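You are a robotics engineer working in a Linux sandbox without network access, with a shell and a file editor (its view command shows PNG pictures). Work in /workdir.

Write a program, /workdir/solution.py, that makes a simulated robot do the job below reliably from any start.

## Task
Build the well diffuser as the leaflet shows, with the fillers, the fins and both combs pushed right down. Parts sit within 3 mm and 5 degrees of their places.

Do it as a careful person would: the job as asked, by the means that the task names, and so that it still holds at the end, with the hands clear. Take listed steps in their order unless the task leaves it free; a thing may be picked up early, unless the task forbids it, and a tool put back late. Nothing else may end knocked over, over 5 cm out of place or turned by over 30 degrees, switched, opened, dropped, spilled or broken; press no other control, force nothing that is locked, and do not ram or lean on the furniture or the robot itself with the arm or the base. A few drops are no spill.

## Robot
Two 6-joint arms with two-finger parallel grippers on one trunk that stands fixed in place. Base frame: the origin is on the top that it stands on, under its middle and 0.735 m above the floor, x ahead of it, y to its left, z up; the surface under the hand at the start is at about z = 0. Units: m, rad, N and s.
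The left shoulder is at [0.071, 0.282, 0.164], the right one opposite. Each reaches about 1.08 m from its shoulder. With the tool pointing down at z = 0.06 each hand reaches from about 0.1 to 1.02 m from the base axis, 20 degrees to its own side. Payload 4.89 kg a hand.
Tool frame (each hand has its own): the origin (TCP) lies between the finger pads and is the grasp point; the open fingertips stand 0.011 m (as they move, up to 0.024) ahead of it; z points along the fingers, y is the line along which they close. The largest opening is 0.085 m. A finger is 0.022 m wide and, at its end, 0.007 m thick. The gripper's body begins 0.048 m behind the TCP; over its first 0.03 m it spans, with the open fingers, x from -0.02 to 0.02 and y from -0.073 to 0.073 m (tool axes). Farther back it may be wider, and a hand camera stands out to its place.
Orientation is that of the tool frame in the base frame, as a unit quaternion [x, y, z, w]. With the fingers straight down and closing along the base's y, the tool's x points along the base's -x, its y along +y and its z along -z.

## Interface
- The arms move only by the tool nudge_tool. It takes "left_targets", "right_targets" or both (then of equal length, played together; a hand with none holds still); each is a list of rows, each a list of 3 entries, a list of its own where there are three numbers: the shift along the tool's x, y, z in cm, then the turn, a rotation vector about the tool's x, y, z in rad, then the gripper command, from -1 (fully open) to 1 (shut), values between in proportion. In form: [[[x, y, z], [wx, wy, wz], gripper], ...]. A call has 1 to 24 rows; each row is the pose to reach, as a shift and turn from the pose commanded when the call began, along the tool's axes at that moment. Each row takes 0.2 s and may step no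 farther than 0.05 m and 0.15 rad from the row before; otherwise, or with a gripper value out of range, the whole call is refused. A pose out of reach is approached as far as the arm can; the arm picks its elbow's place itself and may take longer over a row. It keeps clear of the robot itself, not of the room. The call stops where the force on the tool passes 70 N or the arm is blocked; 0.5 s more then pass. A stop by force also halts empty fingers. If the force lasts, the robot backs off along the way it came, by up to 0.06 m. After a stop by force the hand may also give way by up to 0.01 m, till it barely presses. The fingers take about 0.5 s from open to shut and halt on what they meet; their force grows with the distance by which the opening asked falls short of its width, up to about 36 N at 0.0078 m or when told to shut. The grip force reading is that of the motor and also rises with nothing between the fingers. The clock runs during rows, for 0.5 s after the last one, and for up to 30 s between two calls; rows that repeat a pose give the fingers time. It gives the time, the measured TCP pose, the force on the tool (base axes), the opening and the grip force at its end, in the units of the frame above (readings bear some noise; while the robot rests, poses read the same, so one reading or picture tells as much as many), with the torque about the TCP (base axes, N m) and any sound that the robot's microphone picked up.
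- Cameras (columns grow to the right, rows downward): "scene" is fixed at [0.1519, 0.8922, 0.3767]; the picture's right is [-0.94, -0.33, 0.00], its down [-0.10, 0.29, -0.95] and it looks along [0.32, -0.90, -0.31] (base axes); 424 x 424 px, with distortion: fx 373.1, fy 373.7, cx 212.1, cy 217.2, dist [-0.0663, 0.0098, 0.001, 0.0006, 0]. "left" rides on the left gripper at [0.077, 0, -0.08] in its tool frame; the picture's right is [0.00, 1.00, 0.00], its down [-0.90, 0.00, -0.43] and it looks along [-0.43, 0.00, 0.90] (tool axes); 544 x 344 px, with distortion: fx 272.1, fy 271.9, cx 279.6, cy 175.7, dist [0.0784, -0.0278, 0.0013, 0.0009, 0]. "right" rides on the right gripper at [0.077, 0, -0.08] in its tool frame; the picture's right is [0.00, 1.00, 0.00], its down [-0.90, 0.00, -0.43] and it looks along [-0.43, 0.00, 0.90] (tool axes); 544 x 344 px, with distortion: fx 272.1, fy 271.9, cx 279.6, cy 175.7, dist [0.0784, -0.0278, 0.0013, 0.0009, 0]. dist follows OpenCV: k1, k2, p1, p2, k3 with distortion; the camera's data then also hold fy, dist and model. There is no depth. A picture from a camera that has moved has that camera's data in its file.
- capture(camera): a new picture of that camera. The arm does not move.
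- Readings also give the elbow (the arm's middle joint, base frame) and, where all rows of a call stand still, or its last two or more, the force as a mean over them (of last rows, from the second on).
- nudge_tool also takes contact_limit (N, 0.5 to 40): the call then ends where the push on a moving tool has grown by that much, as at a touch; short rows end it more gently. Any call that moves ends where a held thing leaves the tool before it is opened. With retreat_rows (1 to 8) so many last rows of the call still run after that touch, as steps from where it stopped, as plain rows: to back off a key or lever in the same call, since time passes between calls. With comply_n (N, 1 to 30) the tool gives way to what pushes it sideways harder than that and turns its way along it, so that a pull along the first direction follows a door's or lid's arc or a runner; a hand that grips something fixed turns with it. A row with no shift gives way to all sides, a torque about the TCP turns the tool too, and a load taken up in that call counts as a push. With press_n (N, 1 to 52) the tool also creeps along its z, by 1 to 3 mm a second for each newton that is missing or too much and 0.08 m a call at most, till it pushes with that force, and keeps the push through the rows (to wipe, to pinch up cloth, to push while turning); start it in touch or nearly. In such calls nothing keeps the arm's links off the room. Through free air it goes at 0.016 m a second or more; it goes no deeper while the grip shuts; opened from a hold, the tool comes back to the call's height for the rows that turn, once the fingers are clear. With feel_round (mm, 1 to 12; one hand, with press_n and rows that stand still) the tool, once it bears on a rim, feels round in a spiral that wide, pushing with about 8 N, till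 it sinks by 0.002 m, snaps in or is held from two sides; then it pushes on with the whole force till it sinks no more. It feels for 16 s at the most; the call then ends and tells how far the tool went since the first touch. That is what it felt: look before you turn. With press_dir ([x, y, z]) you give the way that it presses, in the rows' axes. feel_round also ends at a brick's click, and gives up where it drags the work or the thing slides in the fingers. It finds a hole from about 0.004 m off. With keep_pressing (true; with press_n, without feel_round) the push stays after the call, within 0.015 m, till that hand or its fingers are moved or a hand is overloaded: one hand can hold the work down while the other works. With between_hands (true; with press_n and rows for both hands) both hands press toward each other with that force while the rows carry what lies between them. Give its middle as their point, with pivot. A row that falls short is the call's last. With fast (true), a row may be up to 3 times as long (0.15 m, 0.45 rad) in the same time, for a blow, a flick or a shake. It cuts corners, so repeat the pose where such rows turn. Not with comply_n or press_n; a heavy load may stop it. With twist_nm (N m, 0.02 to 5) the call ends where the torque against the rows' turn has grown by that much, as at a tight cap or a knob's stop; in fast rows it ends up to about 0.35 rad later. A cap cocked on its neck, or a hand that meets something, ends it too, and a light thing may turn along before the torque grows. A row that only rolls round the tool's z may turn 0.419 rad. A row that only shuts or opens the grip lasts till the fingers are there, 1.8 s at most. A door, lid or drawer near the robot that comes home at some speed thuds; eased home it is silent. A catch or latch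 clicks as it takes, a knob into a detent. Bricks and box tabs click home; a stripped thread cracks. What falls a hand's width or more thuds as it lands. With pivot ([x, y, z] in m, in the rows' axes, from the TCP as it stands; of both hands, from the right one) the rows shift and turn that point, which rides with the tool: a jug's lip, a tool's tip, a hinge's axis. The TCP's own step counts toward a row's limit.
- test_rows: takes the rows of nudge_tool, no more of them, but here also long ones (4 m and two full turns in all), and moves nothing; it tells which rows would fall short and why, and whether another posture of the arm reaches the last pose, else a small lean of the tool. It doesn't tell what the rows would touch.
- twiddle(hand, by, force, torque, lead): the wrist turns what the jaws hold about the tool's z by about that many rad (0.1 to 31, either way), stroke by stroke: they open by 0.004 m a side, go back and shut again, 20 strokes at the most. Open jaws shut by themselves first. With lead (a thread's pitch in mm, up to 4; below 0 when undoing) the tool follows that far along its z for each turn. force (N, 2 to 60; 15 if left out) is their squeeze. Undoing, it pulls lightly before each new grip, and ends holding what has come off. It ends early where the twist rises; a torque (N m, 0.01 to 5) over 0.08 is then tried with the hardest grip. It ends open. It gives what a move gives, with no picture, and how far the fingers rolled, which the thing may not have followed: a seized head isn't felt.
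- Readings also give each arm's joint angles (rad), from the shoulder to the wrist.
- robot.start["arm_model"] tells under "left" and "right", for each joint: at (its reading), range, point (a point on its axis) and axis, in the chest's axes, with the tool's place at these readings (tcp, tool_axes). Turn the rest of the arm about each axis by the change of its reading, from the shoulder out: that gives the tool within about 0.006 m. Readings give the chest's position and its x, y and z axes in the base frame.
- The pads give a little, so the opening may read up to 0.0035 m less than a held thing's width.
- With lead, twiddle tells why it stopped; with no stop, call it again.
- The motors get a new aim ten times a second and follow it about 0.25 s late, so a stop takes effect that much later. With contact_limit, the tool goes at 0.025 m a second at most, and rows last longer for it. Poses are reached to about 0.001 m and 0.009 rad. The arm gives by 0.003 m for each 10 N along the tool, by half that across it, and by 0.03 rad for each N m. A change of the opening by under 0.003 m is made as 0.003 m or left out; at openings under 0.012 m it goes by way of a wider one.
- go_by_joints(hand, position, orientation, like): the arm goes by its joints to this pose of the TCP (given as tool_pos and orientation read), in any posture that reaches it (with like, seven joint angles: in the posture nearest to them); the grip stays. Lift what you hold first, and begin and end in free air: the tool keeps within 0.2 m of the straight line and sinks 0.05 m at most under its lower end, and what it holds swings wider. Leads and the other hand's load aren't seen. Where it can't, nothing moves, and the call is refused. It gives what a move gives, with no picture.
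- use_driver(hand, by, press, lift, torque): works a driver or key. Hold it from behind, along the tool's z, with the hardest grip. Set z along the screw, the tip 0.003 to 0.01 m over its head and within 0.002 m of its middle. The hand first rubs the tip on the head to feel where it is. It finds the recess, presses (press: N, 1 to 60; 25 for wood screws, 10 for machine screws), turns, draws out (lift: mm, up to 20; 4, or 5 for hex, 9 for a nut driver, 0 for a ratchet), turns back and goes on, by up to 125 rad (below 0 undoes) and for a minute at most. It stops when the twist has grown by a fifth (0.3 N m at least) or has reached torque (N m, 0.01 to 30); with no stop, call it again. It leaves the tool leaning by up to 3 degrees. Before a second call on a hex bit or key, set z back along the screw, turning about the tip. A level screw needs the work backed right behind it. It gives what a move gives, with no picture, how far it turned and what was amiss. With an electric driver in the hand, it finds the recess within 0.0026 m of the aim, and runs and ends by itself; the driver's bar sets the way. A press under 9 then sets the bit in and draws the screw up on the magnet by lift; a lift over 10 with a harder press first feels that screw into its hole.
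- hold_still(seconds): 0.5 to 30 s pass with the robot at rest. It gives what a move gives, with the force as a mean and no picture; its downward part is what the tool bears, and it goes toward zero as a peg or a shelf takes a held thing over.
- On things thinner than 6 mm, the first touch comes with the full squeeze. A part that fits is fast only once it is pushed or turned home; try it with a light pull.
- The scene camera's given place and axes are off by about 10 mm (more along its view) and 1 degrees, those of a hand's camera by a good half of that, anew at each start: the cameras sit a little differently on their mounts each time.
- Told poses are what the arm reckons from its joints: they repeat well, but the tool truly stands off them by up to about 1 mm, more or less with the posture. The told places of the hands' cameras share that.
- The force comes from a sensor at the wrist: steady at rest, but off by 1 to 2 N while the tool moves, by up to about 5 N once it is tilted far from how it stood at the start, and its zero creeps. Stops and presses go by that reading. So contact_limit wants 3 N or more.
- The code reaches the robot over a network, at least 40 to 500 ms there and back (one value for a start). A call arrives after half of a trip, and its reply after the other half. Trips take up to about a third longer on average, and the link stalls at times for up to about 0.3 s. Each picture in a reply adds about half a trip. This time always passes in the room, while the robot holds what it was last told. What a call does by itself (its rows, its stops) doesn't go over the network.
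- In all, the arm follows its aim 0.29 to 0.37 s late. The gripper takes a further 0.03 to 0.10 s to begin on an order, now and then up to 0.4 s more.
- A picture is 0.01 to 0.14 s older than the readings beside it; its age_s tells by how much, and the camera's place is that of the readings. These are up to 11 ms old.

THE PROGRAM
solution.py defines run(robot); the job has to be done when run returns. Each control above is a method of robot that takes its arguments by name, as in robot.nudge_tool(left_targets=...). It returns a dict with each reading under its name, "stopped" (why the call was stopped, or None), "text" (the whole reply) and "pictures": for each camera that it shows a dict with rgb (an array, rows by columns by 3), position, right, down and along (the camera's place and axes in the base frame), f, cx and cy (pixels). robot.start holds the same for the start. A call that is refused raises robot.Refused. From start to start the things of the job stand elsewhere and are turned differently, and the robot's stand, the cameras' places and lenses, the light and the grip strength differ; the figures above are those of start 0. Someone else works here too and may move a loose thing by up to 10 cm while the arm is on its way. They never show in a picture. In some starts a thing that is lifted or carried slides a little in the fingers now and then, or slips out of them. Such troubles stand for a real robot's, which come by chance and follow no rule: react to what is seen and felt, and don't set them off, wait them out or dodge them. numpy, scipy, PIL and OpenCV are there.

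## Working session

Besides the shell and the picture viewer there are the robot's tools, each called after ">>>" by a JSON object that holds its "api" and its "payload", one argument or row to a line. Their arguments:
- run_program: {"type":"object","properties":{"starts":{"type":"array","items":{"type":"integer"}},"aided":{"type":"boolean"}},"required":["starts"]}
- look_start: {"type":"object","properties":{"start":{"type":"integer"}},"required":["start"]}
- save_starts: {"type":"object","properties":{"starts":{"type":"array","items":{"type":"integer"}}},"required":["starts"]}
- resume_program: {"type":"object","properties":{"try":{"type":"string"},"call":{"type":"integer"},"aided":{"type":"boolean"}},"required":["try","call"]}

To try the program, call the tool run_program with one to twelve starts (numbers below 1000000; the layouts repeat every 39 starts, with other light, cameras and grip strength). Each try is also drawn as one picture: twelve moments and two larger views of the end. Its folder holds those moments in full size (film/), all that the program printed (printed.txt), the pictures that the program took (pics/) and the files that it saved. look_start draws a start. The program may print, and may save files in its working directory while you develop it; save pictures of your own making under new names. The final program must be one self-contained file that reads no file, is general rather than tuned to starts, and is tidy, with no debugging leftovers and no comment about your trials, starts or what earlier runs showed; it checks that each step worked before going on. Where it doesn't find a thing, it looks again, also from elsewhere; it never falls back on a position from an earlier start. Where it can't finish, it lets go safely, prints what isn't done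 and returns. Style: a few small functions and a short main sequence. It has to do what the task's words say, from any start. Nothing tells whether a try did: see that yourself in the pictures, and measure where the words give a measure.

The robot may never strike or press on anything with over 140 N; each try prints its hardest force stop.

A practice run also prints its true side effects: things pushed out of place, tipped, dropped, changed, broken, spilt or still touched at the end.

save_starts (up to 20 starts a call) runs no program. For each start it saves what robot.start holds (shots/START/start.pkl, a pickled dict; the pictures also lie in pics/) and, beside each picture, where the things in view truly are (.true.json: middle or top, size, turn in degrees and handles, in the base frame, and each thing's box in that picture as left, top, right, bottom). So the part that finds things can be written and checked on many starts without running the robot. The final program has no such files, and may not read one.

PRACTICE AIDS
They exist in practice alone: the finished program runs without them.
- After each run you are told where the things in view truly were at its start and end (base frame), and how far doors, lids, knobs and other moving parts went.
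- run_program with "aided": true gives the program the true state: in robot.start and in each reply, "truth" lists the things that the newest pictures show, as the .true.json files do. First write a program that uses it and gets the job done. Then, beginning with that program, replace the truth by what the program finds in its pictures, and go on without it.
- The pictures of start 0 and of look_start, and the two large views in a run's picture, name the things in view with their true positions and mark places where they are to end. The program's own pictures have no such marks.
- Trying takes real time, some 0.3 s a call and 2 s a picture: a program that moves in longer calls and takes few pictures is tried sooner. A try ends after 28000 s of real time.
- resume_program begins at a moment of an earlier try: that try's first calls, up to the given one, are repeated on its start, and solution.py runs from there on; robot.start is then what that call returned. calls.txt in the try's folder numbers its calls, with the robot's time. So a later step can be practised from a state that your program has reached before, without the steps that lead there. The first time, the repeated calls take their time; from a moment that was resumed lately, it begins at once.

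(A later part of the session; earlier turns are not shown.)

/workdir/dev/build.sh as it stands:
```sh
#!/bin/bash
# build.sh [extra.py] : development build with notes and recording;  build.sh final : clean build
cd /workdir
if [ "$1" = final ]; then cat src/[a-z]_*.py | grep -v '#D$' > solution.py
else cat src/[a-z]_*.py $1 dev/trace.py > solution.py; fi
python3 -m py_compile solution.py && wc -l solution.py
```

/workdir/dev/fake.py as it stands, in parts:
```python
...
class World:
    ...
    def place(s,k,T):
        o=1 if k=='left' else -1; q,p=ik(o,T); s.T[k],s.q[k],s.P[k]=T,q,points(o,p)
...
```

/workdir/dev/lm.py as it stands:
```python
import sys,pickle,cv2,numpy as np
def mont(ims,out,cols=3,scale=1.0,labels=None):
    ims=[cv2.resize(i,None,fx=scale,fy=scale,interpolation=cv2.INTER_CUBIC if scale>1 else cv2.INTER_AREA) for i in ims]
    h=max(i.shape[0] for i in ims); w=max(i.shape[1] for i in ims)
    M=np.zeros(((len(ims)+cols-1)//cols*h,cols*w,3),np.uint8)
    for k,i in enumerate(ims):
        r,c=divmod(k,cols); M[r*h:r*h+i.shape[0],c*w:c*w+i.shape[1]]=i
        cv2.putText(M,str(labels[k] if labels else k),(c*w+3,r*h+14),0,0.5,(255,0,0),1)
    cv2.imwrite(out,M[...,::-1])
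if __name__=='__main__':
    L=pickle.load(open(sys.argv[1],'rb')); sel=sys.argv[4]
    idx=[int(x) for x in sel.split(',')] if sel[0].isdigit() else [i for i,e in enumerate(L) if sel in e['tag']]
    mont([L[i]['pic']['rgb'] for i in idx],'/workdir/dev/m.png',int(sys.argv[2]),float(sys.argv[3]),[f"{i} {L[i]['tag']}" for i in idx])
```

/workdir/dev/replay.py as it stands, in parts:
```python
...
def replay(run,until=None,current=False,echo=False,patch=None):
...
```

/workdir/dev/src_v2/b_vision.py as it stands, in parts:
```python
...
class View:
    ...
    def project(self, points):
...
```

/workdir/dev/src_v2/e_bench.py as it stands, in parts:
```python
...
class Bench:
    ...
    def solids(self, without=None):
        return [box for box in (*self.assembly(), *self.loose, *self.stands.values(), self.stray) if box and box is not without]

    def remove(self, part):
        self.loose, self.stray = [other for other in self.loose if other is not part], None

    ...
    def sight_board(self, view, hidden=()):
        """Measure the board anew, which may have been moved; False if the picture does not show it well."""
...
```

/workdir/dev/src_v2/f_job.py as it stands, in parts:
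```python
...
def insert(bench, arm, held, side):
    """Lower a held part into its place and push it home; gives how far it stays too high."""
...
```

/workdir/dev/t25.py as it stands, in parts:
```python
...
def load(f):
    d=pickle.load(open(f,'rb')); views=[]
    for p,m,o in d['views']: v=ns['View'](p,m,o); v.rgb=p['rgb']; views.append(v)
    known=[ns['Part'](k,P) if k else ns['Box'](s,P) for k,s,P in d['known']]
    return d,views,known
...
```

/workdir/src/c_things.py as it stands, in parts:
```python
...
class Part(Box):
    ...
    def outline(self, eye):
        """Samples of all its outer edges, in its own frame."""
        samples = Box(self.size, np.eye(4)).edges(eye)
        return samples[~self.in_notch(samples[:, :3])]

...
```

```bash
cd /workdir; dev/build.sh; cat dev/inject.py; cat dev/n.sh
```

```text
1743 solution.py


# practice only: let go of parts in mid air to rehearse the recovery
_ODDS = {0.029: 0.45, 0.004: 0.15, 0.006: 0.5}
_ROWS = (8, 24)
_rng = None
_grip, _rows = Arm.grip, Arm.move
def _grip2(self, width):
    global _rng
    _rng = _rng or np.random.default_rng(int(abs(self.robot.start["left_tool_pos"][0]) * 1e4) + _SEED)
    ok = _grip(self, width)
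    again = getattr(Arm, "_just", False)
    self._left = _rng.integers(*_ROWS) if ok and not again and _rng.random() < _ODDS.get(round(width, 3), 0) else None
    return ok
Arm.grip = _grip2
_install = install
def install(*a):
    Arm._just = False; _install(*a)
_init = Arm.__init__
def _init2(self, robot, side):
    class R:
        start, Refused = robot.start, robot.Refused
        def __getattr__(s, n): return getattr(robot, n)
        def nudge_tool(s, **kw):
            key = side + "_targets"; rows = kw[key]
            if self.holding and getattr(self, "_left", None) is not None and "press_n" not in kw:
                if self._left >= len(rows): self._left -= len(rows)
                else:
                    j, g = self._left, 1 - 2 * (self.width + 0.01) / FULL_OPENING; self._left = None; Arm._just = True
                    rows = rows + [rows[-1]] * 3
                    r = robot.nudge_tool(**{key: (rows[:j] + [[x[0], x[1], g] for x in rows[j:j + 3]])[:24]})
                    self.opening = (1 - g) / 2 * FULL_OPENING
                    note("INJECTED at row", j, "of", len(rows) - 3)
                    return dict(r, stopped="the held thing left the tool", text="the held thing left the tool")
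            return robot.nudge_tool(**kw)
    _init(self, R(), side)
Arm.__init__ = _init2
_SEED = 21
#!/bin/bash
# n.sh [run] : notes of a run (newest by default)
d=${1:-$(ls -d /workdir/runs/*/ | tail -1)}; [ -d "$d" ] || d=$(ls -d /workdir/runs/*$1 | tail -1); sed 's/  */ /g; s/\[ /[/g; s/ \]/]/g' $d/notes.txt | cut -c1-170
```

>>> {"api": "run_program", "payload": {
  "starts": [326]
}}

```text
start 326: the program ran to its end; ended at 1023 s after 732 calls; force stops 0; side effects: none; picture: runs/080_start326/film.png
truly, at the start (base frame, m): grooved backboard middle [0.426, 0.036, 0.016], turned -92.0 degrees; low well filler middle [0.188, -0.039, 0.012], turned -89.0 degrees; low well filler middle [0.279, -0.16, 0.012], turned -139.0 degrees; middling well filler middle [0.467, -0.17, 0.018], turned -105.0 degrees; high well filler middle [0.431, -0.258, 0.024], turned -121.0 degrees; plywood fin middle [0.473, 0.404, 0.045], turned -30.0 degrees; plywood fin middle [0.459, 0.379, 0.045], turned -30.0 degrees; plywood fin middle [0.445, 0.355, 0.045], turned -30.0 degrees; plywood fin middle [0.431, 0.331, 0.045], turned -30.0 degrees; plywood fin middle [0.417, 0.306, 0.045], turned -30.0 degrees; plywood fin middle [0.404, 0.282, 0.045], turned -30.0 degrees; plywood fin middle [0.39, 0.258, 0.045], turned -30.0 degrees; plywood fin middle [0.376, 0.234, 0.045], turned -30.0 degrees; walnut comb middle [0.38, -0.382, 0.04], turned -17.0 degrees; walnut comb middle [0.369, -0.416, 0.04], turned -17.0 degrees; leaflet middle [0.659, -0.023, 0.133], turned -95.0 degrees
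truly, at the end (base frame, m): grooved backboard middle [0.419, 0.036, 0.016], turned -92.0 degrees; low well filler middle [0.424, 0.137, 0.03], turned -93.0 degrees; low well filler middle [0.415, -0.066, 0.03], turned -92.0 degrees; middling well filler middle [0.42, 0.07, 0.036], turned -93.0 degrees; middling well filler middle [0.417, 0.002, 0.036], turned -93.0 degrees; high well filler middle [0.419, 0.035, 0.042], turned -93.0 degrees; plywood fin middle [0.425, 0.155, 0.045], turned -2.0 degrees; plywood fin middle [0.423, 0.121, 0.045], turned -2.0 degrees; plywood fin middle [0.422, 0.087, 0.045], turned -3.0 degrees; plywood fin middle [0.42, 0.053, 0.045], turned -3.0 degrees; plywood fin middle [0.419, 0.019, 0.045], turned -3.0 degrees; plywood fin middle [0.417, -0.015, 0.045], turned -2.0 degrees; plywood fin middle [0.416, -0.049, 0.045], turned -3.0 degrees; plywood fin middle [0.414, -0.083, 0.045], turned -3.0 degrees; walnut comb middle [0.473, 0.034, 0.05], turned 88.0 degrees; walnut comb middle [0.365, 0.038, 0.05], turned 87.0 degrees
```

```bash
cd /workdir; cat runs/079_start326/pics/362_left.json; cat src/c_things.py; sed -n 1,140p src/b_vision.py
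```

```text
{"position": [0.409, 0.2155, 0.4494], "right": [0.5058, 0.8626, 0.0018], "down": [0.8586, -0.5037, 0.0958], "along": [0.0836, -0.0469, -0.9954], "f": 272.1, "cx": 279.6, "cy": 175.7, "fy": 271.9, "dist": [0.0784, -0.0278, 0.0013, 0.0009, 0], "model": "radial", "age_s": 0.036}

# ---------------------------------------------------------------- the board

BOARD = Box((0.276, 0.152, 0.018), shift(z=0.009))
BOARD_TOP = 0.018
PITCH = 0.034
GROOVE_WIDTH, GROOVE_LENGTH, GROOVE_FLOOR = 0.0048, 0.131, 0.008
GROOVES = (np.arange(8) - 3.5) * PITCH
HALF_TURN = np.radians(np.arange(0, 180, 4.0))


def groove_edges(x):
    found = []
    for side in (-1, 1):
        wall, end = x + side * GROOVE_WIDTH / 2, side * GROOVE_LENGTH / 2
        found.append(edge((wall, -0.062, BOARD_TOP), (wall, 0.062, BOARD_TOP), (side, 0, 0), 0.008))
        found.append(edge((x - 0.002, end, BOARD_TOP), (x + 0.002, end, BOARD_TOP), (0, side, 0), 0.0013))
    return np.vstack(found)


def assembly_model(fitted):
    """The edges of the board with some parts in it as seen from an eye, and what may hide them when it lies at a pose."""
    plates = [part for part in fitted if part.thin]
    grooves = [groove_edges(x) for x in GROOVES if not any(abs(part.place[0, 3] - x) < 0.001 for part in plates)]
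    cores = [Box(part.size - 0.0005, part.place) for part in fitted] + dowels(np.eye(4))

    def edges(eye):
        found = [BOARD.edges(eye), *grooves]
        for part in plates:
            samples = part.edges(eye)
            found.append(samples[~part.in_notch(apply(inv(part.place), samples[:, :3]))])
        found = np.vstack(found)
        return found[found[:, 2] > BOARD_TOP - 1e-6]

    return edges, lambda place: [box.moved(place) for box in cores]


def dowels(board):
    return [Box((0.009, 0.009, 0.013), board @ shift(well * PITCH, y, 0.0255))
            for well in (-3, -1, 0, 1, 3) for y in (-0.03, 0.03)]


def blobs(view, mask, height, least):
    """Middle and radius, on a level plane, of the patches of a mask that are big enough."""
    labels, _ = ndimage.label(mask)
    for k, window in enumerate(ndimage.find_objects(labels)):
        if np.sum(labels[window] == k + 1) > 30:
            rows, columns = window
            ends = np.array([view.ground((c, r), height) for c in (columns.start, columns.stop) for r in (rows.start, rows.stop)])
            radius = np.linalg.norm(ends - ends.mean(0), axis=1).max()
            if least < radius < 0.5:
                yield ends.mean(0), radius


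def evidence(view, kind, hidden=()):
    return np.where(view.covered([*view.fingers, *hidden]), 0.5, view.wood(kind)).astype(np.float32)


def calibrate(views, board, fitted):
    """Where the camera really sits on the hand, and the board, from several views of the board."""
    mount = views[-1].mount

    def unpack(x):
        for view in views:
            view.mount = mount @ pose(x[3:6], x[6:])
        return board @ flat(x[0], x[1], 0, x[2])

    spread = [0.02, 0.02, 0.05] + [0.005, 0.005, 0.03] + [0.005] * 3
    return align(views, *assembly_model(fitted), unpack, spread, (10, 7, 4, 2, 2))


def fit_board(view, guess, fitted, hidden, spread, reaches):
    """The best fit of the board's edges from a guess, or from a little beside it; gives the share that fits and the pose."""
    edges, cores = assembly_model(fitted)
    fits = []
    for x, y in ((0, 0), (-0.004, 0), (0.004, 0), (0, -0.003), (0, 0.003)):
        place, share, _ = align([view], edges, lambda place: [*cores(place), *hidden],
                                lambda change: guess @ shift(x, y) @ pose(change[:3], change[3:]), spread, reaches)
        fits.append((share, place))
        if share > 0.78:
            break
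    return max(fits, key=lambda fit: fit[0])


# ---------------------------------------------------------------- the parts

KINDS = {  # size (long side first, then the gripped one), wood, height of the middle as laid out
    "low filler": ((0.1, 0.029, 0.024), "yellow", 0.012),
    "middling filler": ((0.1, 0.029, 0.036), "red", 0.018),
    "high filler": ((0.1, 0.029, 0.048), "walnut", 0.024),
    "fin": ((0.13, 0.004, 0.074), "ply", 0.045),
    "comb": ((0.266, 0.006, 0.064), "walnut", 0.040),
}
ROWS = {"fin": (8, 0.028, (0.08, 0.23, 0.026)), "comb": (2, 0.036, (0.16, 0.064, 0.026))}  # count, spacing, stand


class Part(Box):
    def __init__(self, kind, place):
        super().__init__(KINDS[kind][0], place)
        self.kind, self.wood, self.thin = kind, KINDS[kind][1], kind in ROWS

    def moved(self, T):
        return Part(self.kind, T @ self.place)

    def showing(self):
        """The box and the colour that tell it from above; fins stand so close that only their tops do."""
        if self.kind == "fin":
            return Box((*self.size[:2], 0), self.place @ shift(z=self.size[2] / 2)), "ply top"
        return self, self.wood

    def in_notch(self, points):
        """Which of some points, given in its own frame, lie where the wood is cut away."""
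        x, z = points[..., 0], points[..., 2]
        if self.kind == "fin":
            return (np.abs(np.abs(x) - 0.054) < 0.0045) & (z > 0.005)
        if self.kind == "comb":
            return (np.abs(x % PITCH - PITCH / 2) < 0.0035) & (z < 0)
        return np.zeros(x.shape, bool)

    def cuts(self):
        """Points in its notches or holes, in its own frame."""
        if self.kind == "fin":
            return np.array([(x, 0, z) for x in (-0.054, 0.054) for z in (0.012, 0.022, 0.032)])
        if self.kind == "comb":
            return np.array([(x, 0, z) for x in GROOVES for z in (-0.008, -0.02)])
        return np.array([(x, 0, -self.size[2] / 2) for x in (-0.03, 0.03)])

    def outline(self, eye):
        """Samples of all its outer edges, in its own frame."""
        samples = Box(self.size, np.eye(4)).edges(eye)
        return samples[~self.in_notch(samples[:, :3])]

    def own_edges(self, eye):
        """The edges that show well, in its own frame: of a thin part those along its top and, from the side, its uprights."""
        if not self.thin:
            return self.outline(eye)
        x, y, z = self.size / 2
        runs = [(-0.048, 0.048), (-x, -0.0594), (0.0594, x)] if self.kind == "fin" else [(-x, x)]
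        sides = [edge((a, s * y, z), (b, s * y, z), spacing=0.003) for a, b in runs for s in (-1, 1)]
        return np.vstack(sides + [self.uprights(eye)] * int(abs(eye[1]) > 0.025))

    def uprights(self, eye):
        """The ends of a thin part and the walls of its notches."""
        x, y, z = self.size / 2
        face = np.sign(eye[1]) * y
        if self.kind == "fin":
            walls = [(notch + wall, face, 0.008, 0.031) for notch in (-0.054, 0.054) for wall in (-0.0034, 0.0034)]
        else:
            walls = [(slot + wall, face, -0.026, -0.002) for slot in GROOVES for wall in (-0.0024, 0.0024)]
        ends = [(s * x, -face if s * eye[0] > x else face, -z, z) for s in (-1, 1)]
        return np.vstack([edge((at, aside, low), (at, aside, high), spacing=0.003) for at, aside, low, high in walls + ends])


def fit_pose(views, edges, place, spread, others, reaches):
    """Refine a pose on some pictures; spread gives the freedom along and about its own axes."""
    return align(views, edges, lambda _: others, lambda x: place @ pose(x[:3], x[3:]), spread, reaches)


LEVEL = (0.01, 0.01, 1e-6, 1e-6, 1e-6, 0.1)


def standing(kind, count):
    """One filler, or a row of fins or combs, as laid out about the origin."""
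    spacing = ROWS[kind][1] if kind in ROWS else 0
    return [Part(kind, shift(0, (k - (count - 1) / 2) * spacing, KINDS[kind][2])) for k in range(count)]


def locate_parts(view, parts, near, reach, yaws, hidden):
    """Match a group of standing parts, given about the origin, to a picture near some place."""
    mask, boxes = evidence(view, parts[0].showing()[1], hidden), [part.showing()[0] for part in parts]
    _, place = locate(view, mask, boxes, near, reach, yaws, 0.002)
    yaws = yaw_of(place) + np.radians(np.arange(-4, 4.1, 1))
    return locate(view, mask, boxes, place[:2, 3], 0.006, yaws, 0.001)


def sightings(view, kind, count, hidden):
    """Scored guesses at where a kind of part stands in a picture."""
    parts = standing(kind, count)
    mask = view.wood(parts[0].wood) & ~view.covered([*view.fingers, *hidden])
    mask = ndimage.binary_closing(ndimage.binary_opening(mask, iterations=2 - parts[0].thin), iterations=3)
    length = parts[0].size[0]
    for near, radius in blobs(view, mask, KINDS[kind][2], 0.25 * length):
        yield locate_parts(view, parts, near, max(radius - 0.4 * length, 0.03) + 0.03 * parts[0].thin, HALF_TURN, hidden)


def locate_one(view, part, hidden):
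    """Match one standing part to a picture, close to where it is thought to be."""
    alone = part.moved(inv(flat(*part.place[:2, 3], 0, yaw_of(part.place))))
    box, wood = alone.showing()
    yaws = yaw_of(part.place) + np.radians(np.arange(-6, 6.1, 0.5 if part.thin else 2))
    reach, rim = {"fin": (0.012, 0.005), "comb": (0.016, 0.005)}.get(part.kind, (0.025, 0.008))
    score, place = locate(view, evidence(view, wood, hidden), [box], part.place[:2, 3], reach, yaws, 0.0008, rim)
    return score, place @ alone.place


def best_shift(view, part, samples, alongs, ups=(0,), pitches=(0,), stiffness=2):
    """Of many shifts and turns of a part in its own plane, the one that puts these edges where the picture has some."""
    light = np.log(view.light + 0.04)
    light[view.covered(view.fingers)] = np.nan
    pixels = view.project(apply(part.place, samples[:, :3]))
    along = view.project(apply(part.place, samples[:, :3] + 1e-3 * samples[:, 3:6])) - pixels
    across = 1.2 * along[:, ::-1] * (1, -1) / np.linalg.norm(along, axis=1, keepdims=True)
    moves = np.array([(x, 0, z) for x in alongs for z in ups])
    best = -np.inf, part.place
    for pitch in pitches:
        turned = pose(turn=(0, pitch, 0))
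        pixels = view.project(apply(part.place, apply(turned, samples[:, :3]) + moves[:, None]))
        step = sample(light, pixels + across, np.nan) - sample(light, pixels - across, np.nan)
        contrast = 1 - 1 / (1 + np.linalg.norm(step, axis=2) / 0.4)
        scores = np.nansum(contrast, 1) / (np.isfinite(contrast).sum(1) + 1) - np.abs(moves) @ (stiffness, 0, 5) - 0.3 * abs(pitch)
        if scores.max() > best[0]:
            best = scores.max(), part.place @ shift(*moves[scores.argmax()]) @ turned
    return best[1]


def ends_fit(view, part, place, others):
    """Whether a picture from the side shows a thin part's ends and notches where a pose has them."""
    share = fit_pose([view], part.uprights, place, [1e-6] * 6, others, (2,))[1]
    note("  ends", share)  #D
    return share > 0.47


def fit_standing(above, beside, part, hidden, others):
    """The pose of a loose part from close by, or None if it is not about where it was."""
    score, place = locate_one(above, part, hidden)
    if part.thin:
        place = place @ shift(-(inv(part.place) @ place)[0, 3])
        samples = part.uprights(apply(inv(place), beside.eye))
        samples = samples[~np.any([box.hides(beside.eye, apply(place, samples[:, :3])) for box in others], 0)]
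        place = best_shift(beside, Part(part.kind, place), samples, np.arange(-0.03, 0.03, 0.0004), stiffness=1)
    views, reaches = ([above, beside], (3, 2, 2)) if part.thin else ([above], (6, 4, 2, 2))
    place, share, loose = fit_pose(views, part.own_edges, place, LEVEL, others, reaches)
    note("part", part.kind, score, share, loose[[0, 1, 5]] * 1e3, (inv(part.place) @ place)[:2, 3] * 1e3, yaw_of(inv(part.place) @ place) * 1e3)  #D
    good = share > 0.55 and loose[0] < 0.002 and (ends_fit(beside, part, place, others) if part.thin else score > 0.5)
    return place if good else None


def seated(above, beside, part, others):
    """Whether two pictures show a thin part level in its place; a fin may lean in its groove, but not perch on its end."""
    def fit(pitch):
        guess = leaning @ pose((0, 0, abs(pitch) * part.size[0] / 2), (0, pitch, 0))
        return fit_pose([above, beside], part.own_edges, guess, (0.005, 0.002, 0.003, 0.03, 0.03, 0.01), others, (3, 2, 2))

    score, top = locate_one(above, part, [])
    foot = shift(z=-part.size[2] / 2)
    leaning = part.place @ foot @ pose(turn=(-(inv(part.place) @ top)[1, 3] / part.size[2], 0, 0)) @ inv(foot)
    place, share, _ = fit(0)
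    ends = apply(inv(part.place) @ place, [(s * part.size[0] / 2, 0, 0) for s in (-1, 1)])
    note("  seated", ends.mean(0)[0] * 1e3, ends[:, 2] * 1e3, part.kind, score, share)  #D
    if np.abs(ends[:, 2]).max() > 0.03 * part.size[0]:
        return False
    if part.kind == "comb":  # the fins hide its slots, but also fix it lengthwise
        return score > 0.45 and share > 0.55
    perched = any(fit(pitch)[1] > share + 0.1 for pitch in (-0.077, 0.077))
    return not perched and abs(ends[:, 0].mean()) < 0.003 and ends_fit(beside, part, place, others)


def fit_held(view, held):
    """The pose in the hand of a filler that may have slid."""
    part = held.moved(view.tool)
    place = best_shift(view, part, part.outline(apply(inv(part.place), view.eye)), np.arange(-0.008, 0.008, 0.0006),
                       np.arange(-0.009, 0.003, 0.0006), np.arange(-0.15, 0.151, 0.01))
    place = fit_pose([view], part.outline, place, (0.002, 0.0002, 0.002, 1e-6, 0.02, 1e-6), [], (2, 2, 2))[0]
    note("held", 1, "change", (inv(part.place) @ place)[:3, 3] * 1e3, turn_of(inv(part.place) @ place)[1] * 1e3)  #D
    return Part(held.kind, inv(view.tool) @ place)


def fit_end(view, held):
    """The pose in the hand of a comb, set lengthwise by the end that the camera looks down on."""
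    part = held.moved(view.tool)
    x, y, z = part.size / 2 * np.sign(apply(inv(part.place), view.eye))
    rims = np.vstack([edge((x, -y, height), (x, y, height), spacing=0.001) for height in (-z, z)])
    place = best_shift(view, part, rims, np.arange(-30, 31) * 1e-4, stiffness=15)
    note("  end", (inv(part.place) @ place)[0, 3] * 1e3)  #D
    return Part(held.kind, inv(view.tool) @ place)


def home(kind, x=0.0, y=0.0):
    """A part's pose in the board's frame."""
    foot = GROOVE_FLOOR if kind == "fin" else BOARD_TOP
    return flat(x, y, foot + KINDS[kind][0][2] / 2, 0 if kind == "comb" else np.pi / 2)


LEAFLET = [(kind, home(kind, side * well * PITCH)) for kind, well in (("low filler", 3), ("middling filler", 1)) for side in (-1, 1)]
LEAFLET += [("high filler", home("high filler"))]
LEAFLET += [("fin", home("fin", x)) for x in GROOVES]
LEAFLET += [("comb", home("comb", y=side * 0.054)) for side in (-1, 1)]


# ---------------------------------------------------------------- shapes

CORNERS = np.array([[x, y, z] for x in (-0.5, 0.5) for y in (-0.5, 0.5) for z in (-0.5, 0.5)])


class Box:
    """A block of some size whose middle has some pose."""

    def __init__(self, size, place):
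        self.size, self.place = np.array(size, float), place

    def moved(self, T):
        return Box(self.size, T @ self.place)

    def corners(self):
        return apply(self.place, CORNERS * self.size)

    @property
    def height(self):
        return self.corners()[:, 2].max()

    def hides(self, eye, points):
        """Which of the points it covers from the eye."""
        back = inv(self.place)
        eye = apply(back, eye)
        rays = apply(back, points) - eye + 1e-12
        ends = (-self.size / 2 - eye) / rays, (self.size / 2 - eye) / rays
        enter, leave = np.minimum(*ends).max(1), np.maximum(*ends).min(1)
        return (enter < leave) & (enter < 1) & (leave > 0)

    def distance(self, points):
        outside = np.abs(apply(inv(self.place), points)) - self.size / 2
        return np.linalg.norm(np.maximum(outside, 0), axis=-1)

    def edges(self, eye):
        """Its edges that face the eye."""
        eye = apply(inv(self.place), eye)
        found = []
        for axis in range(3):
            for side in CORNERS[CORNERS[:, axis] < 0] * 2:
                if any(side[k] * eye[k] > self.size[k] / 2 for k in range(3) if k != axis):
                    start = side * self.size / 2
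                    found.append(edge(*apply(self.place, [start, start + np.eye(3)[axis] * self.size])))
        return np.vstack(found)


def apart(box, A, B):
    """How far a box's corners lie apart between two poses."""
    return np.linalg.norm(apply(A, CORNERS * box.size) - apply(B, CORNERS * box.size), axis=1).max()


def edge(start, end, brighter=(0, 0, 0), spacing=0.004):
    """Samples of a straight edge: rows of point, direction and, if known, its brighter side."""
    start, end = np.array(start), np.array(end)
    length = np.linalg.norm(end - start)
    n = max(int(length / spacing), 2)
    inset = min(0.002 / length, 0.4)
    points = start + np.linspace(inset, 1 - inset, n)[:, None] * (end - start)
    return np.hstack([points, np.tile((end - start) / length, (n, 1)), np.tile(brighter, (n, 1))])


def finger_boxes(opening):
    boxes = []
    for side in (-1, 1):
        boxes.append(Box((0.024, 0.016, 0.075), shift(0, side * (opening / 2 + 0.0075), -0.0125)))
        boxes.append(Box((0.036, 0.024, 0.07), shift(0, side * (opening / 2 + 0.014), -0.047)))
        boxes.append(Box((0.04, 0.04, 0.05), shift(0, side * 0.045, -0.06)))
    return boxes


# ---------------------------------------------------------------- pictures

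class View:
    """A picture from a hand's camera, in linear light and balanced on the bench top."""

    def __init__(self, picture, mount, opening):
        told = np.eye(4)
        told[:3] = np.column_stack([picture[key] for key in ("right", "down", "along", "position")])
        self.tool = told @ inv(CAMERA_MOUNT)
        self.mount = mount
        self.lens = np.array([[picture["f"], 0, picture["cx"]], [0, picture["fy"], picture["cy"]], [0, 0, 1]])
        self.distortion = np.array(picture["dist"], float)
        self.fingers = [box.moved(self.tool) for box in finger_boxes(opening)]
        light = (picture["rgb"].astype(np.float32) / 255) ** GAMMA + 1e-3
        red, green, blue = cv2.split(np.log(cv2.blur(light, (3, 3))))
        tint = np.dstack([red - green, blue - green, green])
        self.white = bench_tint(tint)
        self.warm, self.cool, self.bright = cv2.split(tint - self.white)
        self.light = cv2.GaussianBlur(light / np.exp(self.white[2] + (*self.white[:1], 0, self.white[1])), (0, 0), 0.6)
        self.light = self.light.astype(np.float32)

    @property
    def camera(self):
        return self.tool @ self.mount

    @property
    def eye(self):
        return self.camera[:3, 3]

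    def project(self, points):
        seen = apply(inv(self.camera), points)
        x, y = np.moveaxis(seen[..., :2] / np.maximum(seen[..., 2:], 1e-3), -1, 0)
        k1, k2, p1, p2, k3 = self.distortion
        r = np.minimum(x * x + y * y, 2.0)
        gain = 1 + r * (k1 + r * (k2 + r * k3))
        gain = gain + 2 * p1 * np.clip(y, -2, 2) + 2 * p2 * np.clip(x, -2, 2)
        bent = np.stack([x * gain + p2 * r, y * gain + p1 * r], -1)
        return np.clip(bent * np.diag(self.lens)[:2] + self.lens[:2, 2], -1e4, 1e4)

    def ground(self, pixel, height):
        """Where a pixel's ray meets a level plane."""
        x, y = cv2.undistortPoints(np.array([[pixel]], float), self.lens, self.distortion)[0, 0]
        ray = self.camera[:3, :3] @ (x, y, 1)
        return self.eye + ray * (height - self.eye[2]) / min(ray[2], -1e-3)

    def inside(self, pixels, margin=2):
        return np.all((pixels > margin) & (pixels < np.array(self.warm.shape[::-1]) - 1 - margin), -1)

    def covered(self, boxes):
        """Mask of the pixels that these boxes take up."""
        mask = np.zeros(self.warm.shape, np.uint8)
        for box in boxes:
            points = apply(box.place, LATTICE * box.size)
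            points = points[apply(inv(self.camera), points)[:, 2] > 0.01]
            if len(points) > 2:
                cv2.fillConvexPoly(mask, cv2.convexHull(self.project(points).round().astype(np.int32)), 1)
        return mask > 0

    def wood(self, kind):
        """Mask of the pixels that have the colour of a kind of wood."""
        warm, cool, bright = self.warm, self.cool, self.bright
        rules = {
            "beech": lambda: (warm > 0.3) & (warm < 0.62) & (cool < -0.7 * warm) & (cool > -1.5 * warm) & (bright > -1.5),
            "yellow": lambda: (warm > 0.55) & (warm < 1.15) & (cool < -1.1) & (bright > -3),
            "red": lambda: (warm > 1.1) & (cool > -0.75 * warm),
            "walnut": lambda: (warm > 0.45) & (warm < 1.15) & (cool < -0.15) & (cool > -1.1 * warm) & (bright < -1.5),
            "ply": lambda: (warm > 0.1) & (warm < 0.55) & (cool < -0.18) & (cool < -1.25 * warm),
            "ply top": lambda: (warm > 0.1) & (warm < 0.36) & (cool < -0.16) & (bright > -1.1),
```

```bash
cd /workdir/dev; ./n.sh 080_start326 | grep -n "calib\|DROP\|stray \|==" | head -60
```

```text
3:[8] calibrating left 0 0.989 [0.427 0.037] 1.52 [-0.002 -0.008 0.43]
4:[11] calibrating left 1 0.991 [0.427 0.037] 1.52 [0.595 0.849 0.589]
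5:[14] calibrating left 2 0.996 [0.426 0.036] 1.53 [-1. 1.3 0.8]
6:[17] calibrating left 3 0.996 [0.426 0.035] 1.53 [-1.7 -0. 0.5]
7:[20] calibrating left 4 0.996 [0.426 0.036] 1.53 [-1.8 0.2 0.6]
15:[29] calibrating right 0 0.996 [0.43 0.039] 1.54 [-0. 0.4 -5.8]
16:[32] calibrating right 1 0.999 [0.426 0.035] 1.54 [-0.1 -4.7 -6.2]
17:[35] calibrating right 2 0.999 [0.425 0.036] 1.53 [0.3 -3.9 -6.]
18:[38] calibrating right 3 0.999 [0.425 0.036] 1.53 [0.9 -3.9 -5.8]
19:[41] calibrating right 4 0.998 [0.425 0.036] 1.54 [0.6 -4.4 -5.6]
23:[51] == low filler right at [0.278 -0.16 0.012] grip [0. -0. 1.] [0. -0. 0.019]
35:[74] == low filler right at [0.188 -0.039 0.012] grip [-0. -0. 1.] [-0. 0. 0.019]
47:[100] == middling filler right at [0.466 -0.171 0.018] grip [0. -0. 1.] [0. -0. 0.021]
59:[159] == middling filler right at [0.147 -0.248 0.018] grip [0.479 -0. 0.878] [0.011 0. 0.023]
71:[186] == high filler right at [0.43 -0.258 0.024] grip [0. -0. 1.] [0. -0. 0.037]
83:[211] == fin left at [0.376 0.233 0.045] grip [0. -0. 1.] [0.016 -0. 0.041]
99:[253] == fin left at [0.39 0.257 0.045] grip [0. -0. 1.] [0.016 -0. 0.041]
115:[296] == fin left at [0.404 0.282 0.045] grip [0. -0. 1.] [0.016 -0. 0.041]
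131:[336] == fin left at [0.418 0.306 0.045] grip [0. -0. 1.] [0.016 -0. 0.047]
147:[382] == fin left at [0.432 0.33 0.045] grip [0. -0. 1.] [0.016 -0. 0.047]
163:[425] == fin left at [0.446 0.354 0.045] grip [0. -0. 1.] [0.016 -0. 0.041]
179:[472] == fin left at [0.46 0.379 0.045] grip [0. -0. 1.] [0.016 -0. 0.041]
195:[513] == fin left at [0.474 0.403 0.045] grip [0. -0. 1.] [0.016 -0. 0.041]
211:[563] == comb right at [0.381 -0.384 0.04] grip [0. -0. 1.] [0.068 -0. 0.036]
233:[622] == comb right at [0.37 -0.418 0.04] grip [0. -0. 1.] [0.068 -0. 0.036]
240:[639] DROPPED comb [0.328 -0.172 0.201]
254:[665] stray 1.2 [0.373 -0.174 0.012] [0.049 -0.994 0.1]
255:[666] == comb right at [0.373 -0.174 0.012] grip [-0. -1. 0.] [-0.034 -0.017 0.]
```

```bash
cd /workdir/dev; export OMP_NUM_THREADS=1; cat > /tmp/a326.py <<'E'
import sys,json,numpy as np,pickle
sys.path.insert(0,'/workdir/dev')
from PIL import Image
import replay as RP
ns=RP.replay('080_start326',until=296,current=True)
b=ns['bench']; g=ns
ns['note']=lambda *a:print(*a)
P='/workdir/runs/079_start326/pics/'
def view(n):
    j=json.load(open(P+n+'.json')); j['rgb']=np.array(Image.open(P+n+'.png').convert('RGB'))
    return ns['View'](j,b.arms[n.endswith('right')].mount,0.016)
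V=[view(n+'_left') for n in ('362','365','369','372','375','378','381','386')]
fins=[p for p in b.loose if p.kind=='fin']
print([p.place[:3,3] for p in fins], len(b.fitted))
part=fins[0]; b.remove(part)
b.sight_board(V[0])
near=np.array([0.39,0.29,0.1])
s,score=ns['locate_stray'](V,'fin',b.solids(),near,[part.place])
print(score,s.place)
import cv2
out=[]
for v in V[:6]:
    im=np.ascontiguousarray((np.clip(v.light,0,1)**(1/2.2)*200).astype(np.uint8))
    e=s.outline(ns['apply'](ns['inv'](s.place),v.eye))
    for u in v.project(ns['apply'](s.place,e[:,:3])): cv2.circle(im,(int(u[0]),int(u[1])),1,(255,0,0),-1)
    out.append(im)
RP.mont(out,'/workdir/dev/m.png',2,1,list(range(6)))
E
python3 /tmp/a326.py
```

```text
[array([0.47, 0.4 , 0.04]), array([0.46, 0.38, 0.04]), array([0.45, 0.35, 0.04]), array([0.43, 0.33, 0.04]), array([0.42, 0.31, 0.04]), array([0.4 , 0.28, 0.04])] 7
board 0.8637532133676092 outline 2 [ 0.02 -0.83] 4.900657096536499
  stray? 0.774468085106383 0.05524865220142622 0.0 [0.47 0.4  0.04] [-0.  0.  1.]
  stray? 0.35714285714285715 0.08787556527008929 0.64 [0.4  0.3  0.01] [0.11 0.97 0.24]
  stray? 0.32524271844660196 0.08230252843466841 0.632 [0.4  0.31 0.01] [-0.11  0.98  0.15]
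  stray? 0.39849624060150374 0.09208038822950597 0.616 [0.4  0.3  0.02] [-0.    0.96  0.28]
  stray? 0.3 0.09091031454507105 0.64 [0.4  0.3  0.02] [0.01 0.98 0.18]
  stray? 0.44680851063829785 0.05035573497615157 0.0 [0.48 0.39 0.05] [0.01 0.18 0.98]
  stray? 0.641860465116279 0.04060804947233059 0.0 [0.46 0.41 0.04] [0.01 0.05 1.  ]
  stray? 0.5504201680672269 0.06379451207549304 0.0 [0.48 0.4  0.05] [-0.06  0.03  1.  ]
  stray? 0.5866666666666667 0.04188019640911117 0.0 [0.46 0.41 0.04] [-0.08  0.    1.  ]
  stray? 0.6111111111111112 0.05577846921591308 0.0 [0.47 0.4  0.04] [-0.01 -0.11  0.99]
  stray? 0.774468085106383 0.055209211645530776 0.0 [0.47 0.4  0.04] [-0.  0.  1.]
  stray? 0.7787234042553192 0.055339184982092456 0.0 [0.47 0.4  0.04] [-0.    0.01  1.  ]
  cuts [1.19, 0.34]
0.8063929967463654 [[-0.87 -0.5  -0.    0.47]
 [ 0.5  -0.87  0.01  0.4 ]
 [-0.    0.01  1.    0.04]
 [ 0.    0.    0.    1.  ]]
```

View /workdir/dev/m.png

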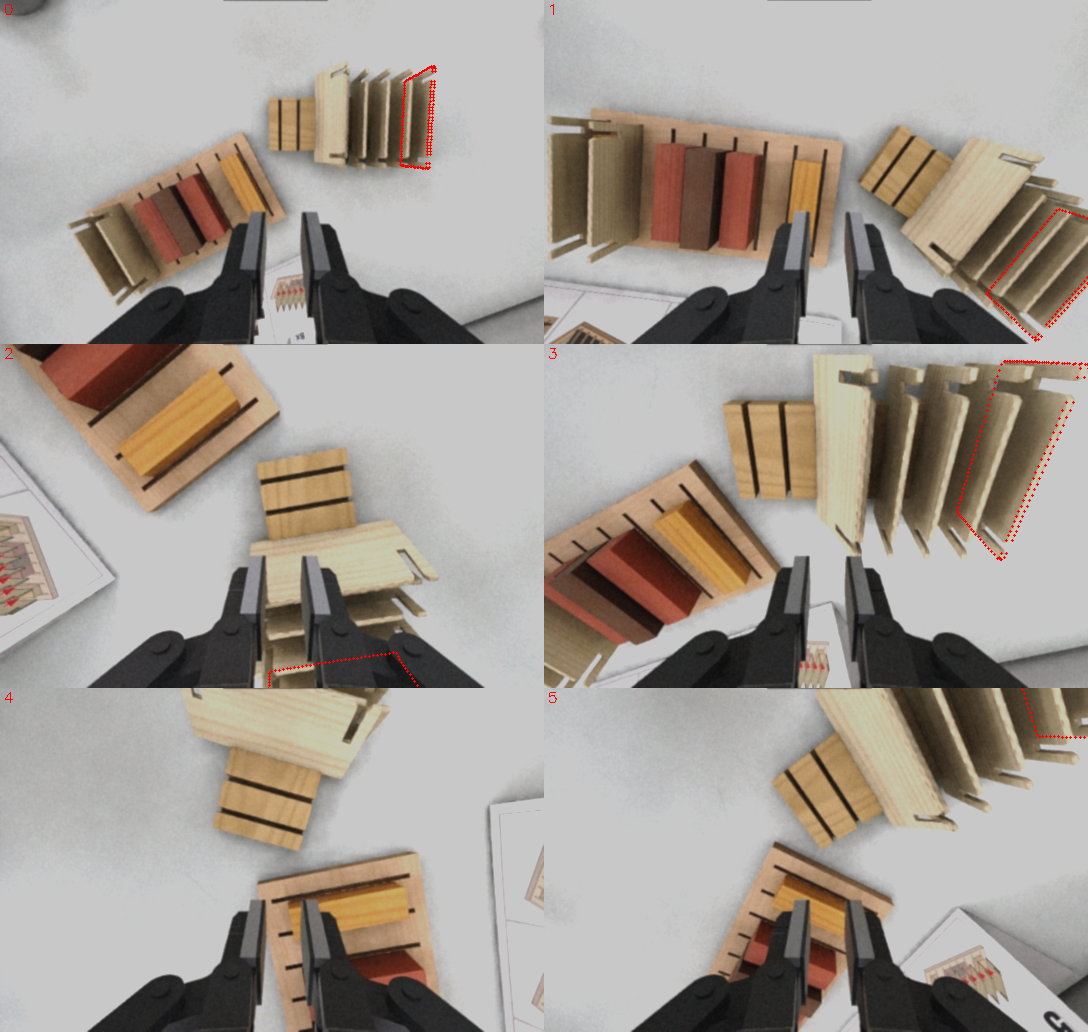

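```bash
cd /workdir/dev; export OMP_NUM_THREADS=1; sed -i 's/part=fins\[0\]/part=fins[-1]/; s/^b=ns/np.set_printoptions(precision=3);b=ns/' /tmp/a326.py; python3 /tmp/a326.py; cat ../src/d_arm.py
```

```text
[array([0.474, 0.403, 0.045]), array([0.46 , 0.379, 0.045]), array([0.446, 0.354, 0.045]), array([0.432, 0.33 , 0.045]), array([0.418, 0.306, 0.045]), array([0.404, 0.282, 0.045])] 7
board 0.8637532133676092 outline 2 [ 0.023 -0.832] 4.900657096536499
  stray? 0.3159851301115242 0.0587320599313968 0.0 [0.401 0.283 0.045] [ 0.025 -0.002  1.   ]
  stray? 0.3522267206477733 0.17055960381480903 0.344 [0.405 0.301 0.03 ] [0.202 0.831 0.519]
  stray? 0.3210633946830266 0.1674129754606305 0.336 [0.405 0.301 0.03 ] [0.181 0.835 0.52 ]
  stray? 0.33861386138613864 0.1732092820673332 0.33599999999999997 [0.405 0.3   0.03 ] [0.186 0.833 0.521]
  stray? 0.32335329341317365 0.1729804374473143 0.312 [0.405 0.3   0.031] [0.19  0.823 0.535]
  stray? 0.24630541871921183 -0.020719525437970805 0.0 [0.419 0.272 0.045] [-0.001  0.012  1.   ]
  stray? 0.25495376486129456 0.01085530840005233 0.0 [0.383 0.293 0.045] [0.017 0.005 1.   ]
  stray? 0.2972972972972973 0.01599332211338498 0.0 [0.409 0.279 0.048] [ 0.075 -0.036  0.996]
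  stray? 0.34928848641655885 0.05460023017823858 0.0 [0.396 0.287 0.044] [-0.048 -0.033  0.998]
  stray? 0.3308641975308642 0.042382789077213094 0.0 [0.396 0.286 0.039] [-0.052 -0.087  0.995]
  stray? 0.356 0.04597774518338075 0.0 [0.395 0.286 0.05 ] [-0.046 -0.045  0.998]
  stray? 0.35609103078982596 0.04594771125302947 0.0 [0.395 0.286 0.05 ] [-0.047 -0.045  0.998]
  cuts [0.05, 0.09]
0.3790648864163407 [[-0.863 -0.501 -0.063  0.395]
 [ 0.503 -0.864 -0.016  0.286]
 [-0.047 -0.045  0.998  0.05 ]
 [ 0.     0.     0.     1.   ]]


# ---------------------------------------------------------------- one arm

WRIST_OFFSET = 0.134
TRAVEL_HEIGHT = 0.2
HIGH = 0.42
GIVE = 0.00042  # how far the aim runs ahead of the hand for each newton of a push


class Stuck(Exception):
    """The job cannot go on."""


class Dropped(Exception):
    """A part has left the fingers of the arm that is given."""


class Arm:
    def __init__(self, robot, side):
        self.robot, self.side = robot, side
        self.base = np.array(robot.start["arm_model"][side]["point"][0][:2])
        self.out = np.sign(self.base[1])
        self.mount, self.calibrated = CAMERA_MOUNT, False
        self.opening = FULL_OPENING
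        self.bias = np.zeros(3)
        self.parked = 0  # how far round it was asked to park
        self.holding = None  # the opening on the part in the hand
        self.read(robot.start)
        self.aim = self.tool  # the pose last commanded, from which rows count

    def read(self, reply):
        def get(name):
            return np.array(reply[f"{self.side}_{name}"], float)

        self.tool = pose(get("tool_pos") + self.bias, Rotation.from_quat(get("orientation")).as_rotvec())
        self.force, self.torque, self.width = get("ft_force"), get("torque"), float(get("grip_width"))
        self.stopped = reply["stopped"] or "out of reach" in reply.get("text", "")
        if self.stopped:
            self.aim = self.tool
        if self.holding and (self.width < self.holding - 0.002 or "left the tool" in reply["text"]):
            self.holding = None
            raise Dropped(self)

    def unfold(self):
        """Bring an arm that starts bent over backwards, or with its wrist flipped, into the usual posture."""
        model = self.robot.start["arm_model"][self.side]
        start, tool = np.array(model["at"]), self.tool
        if start[5] > 0 and abs(wrap(self.heading(tool) + self.out * start[0])) < 0.5:
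            return
        points = np.add(model["point"], self.robot.start["chest position"])
        upright = start[0], -0.5, 0, 1.0, 0.5, np.pi / 2, 0
        turned = min(start[0], 0), *upright[1:]
        for angles in np.vstack([np.linspace(start, upright, 4)[1:], np.linspace(upright, turned, 4)[1:]]):
            T = tool
            for point, axis, change in reversed([*zip(points, np.array(model["axis"]), angles - start)]):
                T = pose(point, change * axis) @ pose(-point) @ T
            with suppress(self.robot.Refused):
                at, turn = T[:3, 3].tolist(), Rotation.from_matrix(T[:3, :3]).as_quat().tolist()
                self.read(self.robot.go_by_joints(hand=self.side, position=at, orientation=turn, like=angles.tolist()))
        self.aim = self.tool
        self.move(self.facing(self.heading(self.tool), 0.4, HIGH))

    def look(self):
        view = View(self.robot.capture(camera=self.side)["pictures"][self.side], self.mount, self.width)
        self.bias += 0.5 * (view.tool[:3, 3] - self.tool[:3, 3])
        self.tool = view.tool
        return view

    def rows(self, poses):
        grip = float(np.clip(1 - 2 * self.opening / FULL_OPENING, -1, 1))
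        rows, last = [], np.zeros(3)
        for T in poses:
            step = inv(self.aim) @ T
            turn = turn_of(step)
            if np.linalg.norm(turn - last) > np.pi:
                turn *= 1 - 2 * np.pi / np.linalg.norm(turn)
            rows.append([(100 * step[:3, 3]).tolist(), turn.tolist(), grip])
            last = turn
        return {f"{self.side}_targets": rows}

    def move(self, *goals, pace=0.04, **options):
        """Go straight through some poses; False if the arm was stopped or fell short."""
        poses, last = [], self.aim
        for goal in goals:
            step = inv(last) @ goal
            n = int(max(np.linalg.norm(step[:3, 3]) / pace, np.linalg.norm(turn_of(step)) / 0.13)) + 1
            poses += [between(last, goal, (k + 1) / n) for k in range(n)]
            last = goal
        self.parked = 0
        while poses:
            turns = [np.linalg.norm(turn_of(inv(self.aim) @ T)) for T in poses[:24]]
            n = next((k for k, turn in enumerate(turns) if turn > 2.5), len(turns))
            rows, self.aim, poses = self.rows(poses[:n]), poses[n - 1], poses[n:]
            self.read(self.robot.nudge_tool(**rows, **options))
            miss = inv(self.tool) @ self.aim
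            if self.stopped or np.linalg.norm(miss[:3, 3]) > 0.015 or np.linalg.norm(turn_of(miss)) > 0.05:
                if "contact_limit" not in options: note("move ended", self.stopped, miss[:3, 3] * 1e3)  #D
                return False
        return True

    def settle(self, goal, via=()):
        """Go to a pose in free air, and correct the landing as far as the arm's steps allow; False if it fell short."""
        if not self.move(*via, goal, pace=0.01):
            return False
        for _ in range(3):
            slip, turn = (self.tool - goal)[:3, 3], turn_of(self.tool @ inv(goal))
            slip, turn = slip * (np.abs(slip) > 0.00065), turn * (np.abs(turn) > 0.0055)
            if not slip.any() and not turn.any():
                break
            aim = pose(turn=0.6 * turn) @ self.aim
            aim[:3, 3] = self.aim[:3, 3] + 0.6 * slip
            self.aim = aim
            self.move(goal)
        return True

    def push(self, force, stroke=None, **options):
        """Press straight down with some force, on the spot or along a level stroke, then ease off; whether something bore it."""
        poses = [self.aim] * 6 + ([] if stroke is None else [pose(s * stroke) @ self.aim for s in np.linspace(0, 1, 16)])
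        self.read(self.robot.nudge_tool(**self.rows(poses), press_n=force, press_dir=(-self.aim[2, :3]).tolist(), **options))
        reached, felt = self.tool, np.clip(self.force[2], 0, force)
        self.aim = raised(reached, -GIVE * felt)
        self.move(raised(reached, -0.001))
        note("  push", felt, "->", self.force, (self.tool - reached)[:3, 3] * 1e3)  #D
        return felt > force / 2

    def fingers(self, opening, **options):
        self.opening, self.holding = opening, None
        self.move(self.aim, **options)

    def grip(self, width):
        """Shut the fingers; whether they hold something of that width."""
        self.fingers(0)
        note("gripped", self.width)  #D
        if -0.002 < self.width - width < 0.0015:
            self.holding = self.width
        return self.holding is not None

    def heading(self, T):
        """Direction of the arm's plane with the tool at T."""
        wrist = apply(T, (0, 0, -0.242))[:2] - self.base
        return np.arctan2(wrist[1], wrist[0]) + self.out * np.arcsin(min(WRIST_OFFSET / np.linalg.norm(wrist), 1))

    def twist(self, T):
        """How far the wrist's last joint is from its middle with the tool at T."""
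        link = np.cross(T[:3, 2], flat(0, 0, 0, self.heading(T))[:3, 1])
        return np.arctan2(-T[:3, 1] @ link, -T[:3, 0] @ link)

    def facing(self, heading, ahead, height):
        """The upright tool pose that has the arm's plane in that direction."""
        at = apply(flat(*self.base, 0, heading), (ahead, -self.out * WRIST_OFFSET, height))
        return hand_down(at, heading)

    def shoulder(self, heading):
        """Where the shoulder's housing hangs, low over the bench."""
        return apply(flat(*self.base, 0, heading), (0, -self.out * 0.138, 0))[:2]

    def route(self, start, goal, height, radius):
        """Waypoints up to a height, over and round the arm's own foot, and down to the goal."""
        ends = [lifted(T, height) for T in (start, goal)]
        yaws = [self.heading(T) + self.twist(T) for T in (start, goal)]
        yaws = [yaw + wrap(yaw_of(T) - yaw) for yaw, T in zip(yaws, ends)]
        tilts = [flat(0, 0, 0, -yaw_of(T)) @ T for T in ends]
        a, b = (complex(*(T[:2, 3] - self.base)) for T in ends)
        way = []
        for s in np.linspace(0, 1, min(int(max(abs(b - a) / 0.12, abs(yaws[1] - yaws[0]) / 0.5)), 5) + 2):
            spot = (1 - s) * a + s * b
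            if abs(np.angle(b) - np.angle(a)) > 1.5:
                spot = abs(spot) * np.exp(1j * ((1 - s) * np.angle(a) + s * np.angle(b)))
            if 0 < s < 1:
                spot *= max(1, radius / abs(spot))
            T = flat(0, 0, 0, (1 - s) * yaws[0] + s * yaws[1]) @ between(*tilts, s)
            T[:3, 3] = *(self.base + (spot.real, spot.imag)), (1 - s) * ends[0][2, 3] + s * ends[1][2, 3]
            way.append(T)
        return way + [goal]

    def reaches(self, way):
        try:
            return "every row is in reach" in self.robot.test_rows(**self.rows(way[-24:]))["text"]
        except self.robot.Refused:
            return False


def backed_off(T, distance):
    return T @ shift(z=-distance)


def raised(T, height):
    return shift(z=height) @ T


def past_wall(T):
    """How far the hand or the wrist goes past the line that keeps them off the wall behind the bench."""
    return max(0, *(x + 0.12 * abs(y) - 0.63 for x, y, _ in apply(T, [(0, 0, 0), (0, 0, -0.242)])))


def lifted(T, height):
    """A pose drawn back to some height, or raised to it where the wall is behind it."""
    rise = max(height - T[2, 3], 0)
    back = backed_off(T, rise / max(-T[2, 2], 0.7))
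    return raised(T, rise) if past_wall(back) else back


def round_about(low, high):
    """A way up and down between two poses, a little to all sides of them, for testing reach with a margin."""
    sides = 0.006 * np.array([(1, 0), (0, 1), (-1, 0), (0, -1)])
    return [shift(x, y) @ T for k, (x, y) in enumerate(sides) for T in (low, high)[::(-1) ** k]]


def aimed(at, distance, yaw, pitch):
    """The tool pose whose camera has a point in the free upper part of its picture."""
    T = hand_down((0, 0, 0), yaw, pitch)
    T[:3, 3] = np.array(at) - apply(T @ CAMERA_MOUNT, distance * np.array([0, -0.14, 0.99]))
    return T


def fingertip(opening):
    """How far the fingertips stand ahead of the tool's origin."""
    return 0.0238 - 2.2 * (opening - 0.01) ** 2


def hand_boxes(width):
    """The room that the hand takes up while it shuts on something, in the tool's frame."""
    boxes = [Box((0.08, 0.08, 0.2), shift(z=-0.16)), Box((0.04, max(0.135, 0.075 + width), 0.04), shift(z=-0.068)),
             Box((0.05, 0.06, 0.04), shift(0.08, 0, -0.09))]
    for breadth, thickness, start, end in ((0.022, 0.013, 0, 0.02), (0.024, 0.021, 0.02, 0.038), (0.038, 0.038, 0.038, 0.075)):
        boxes += [Box((breadth, thickness, end - start), shift(0, side * (width + thickness) / 2, fingertip(width) - (start + end) / 2))
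                  for side in (-1, 1)]
    return boxes
```

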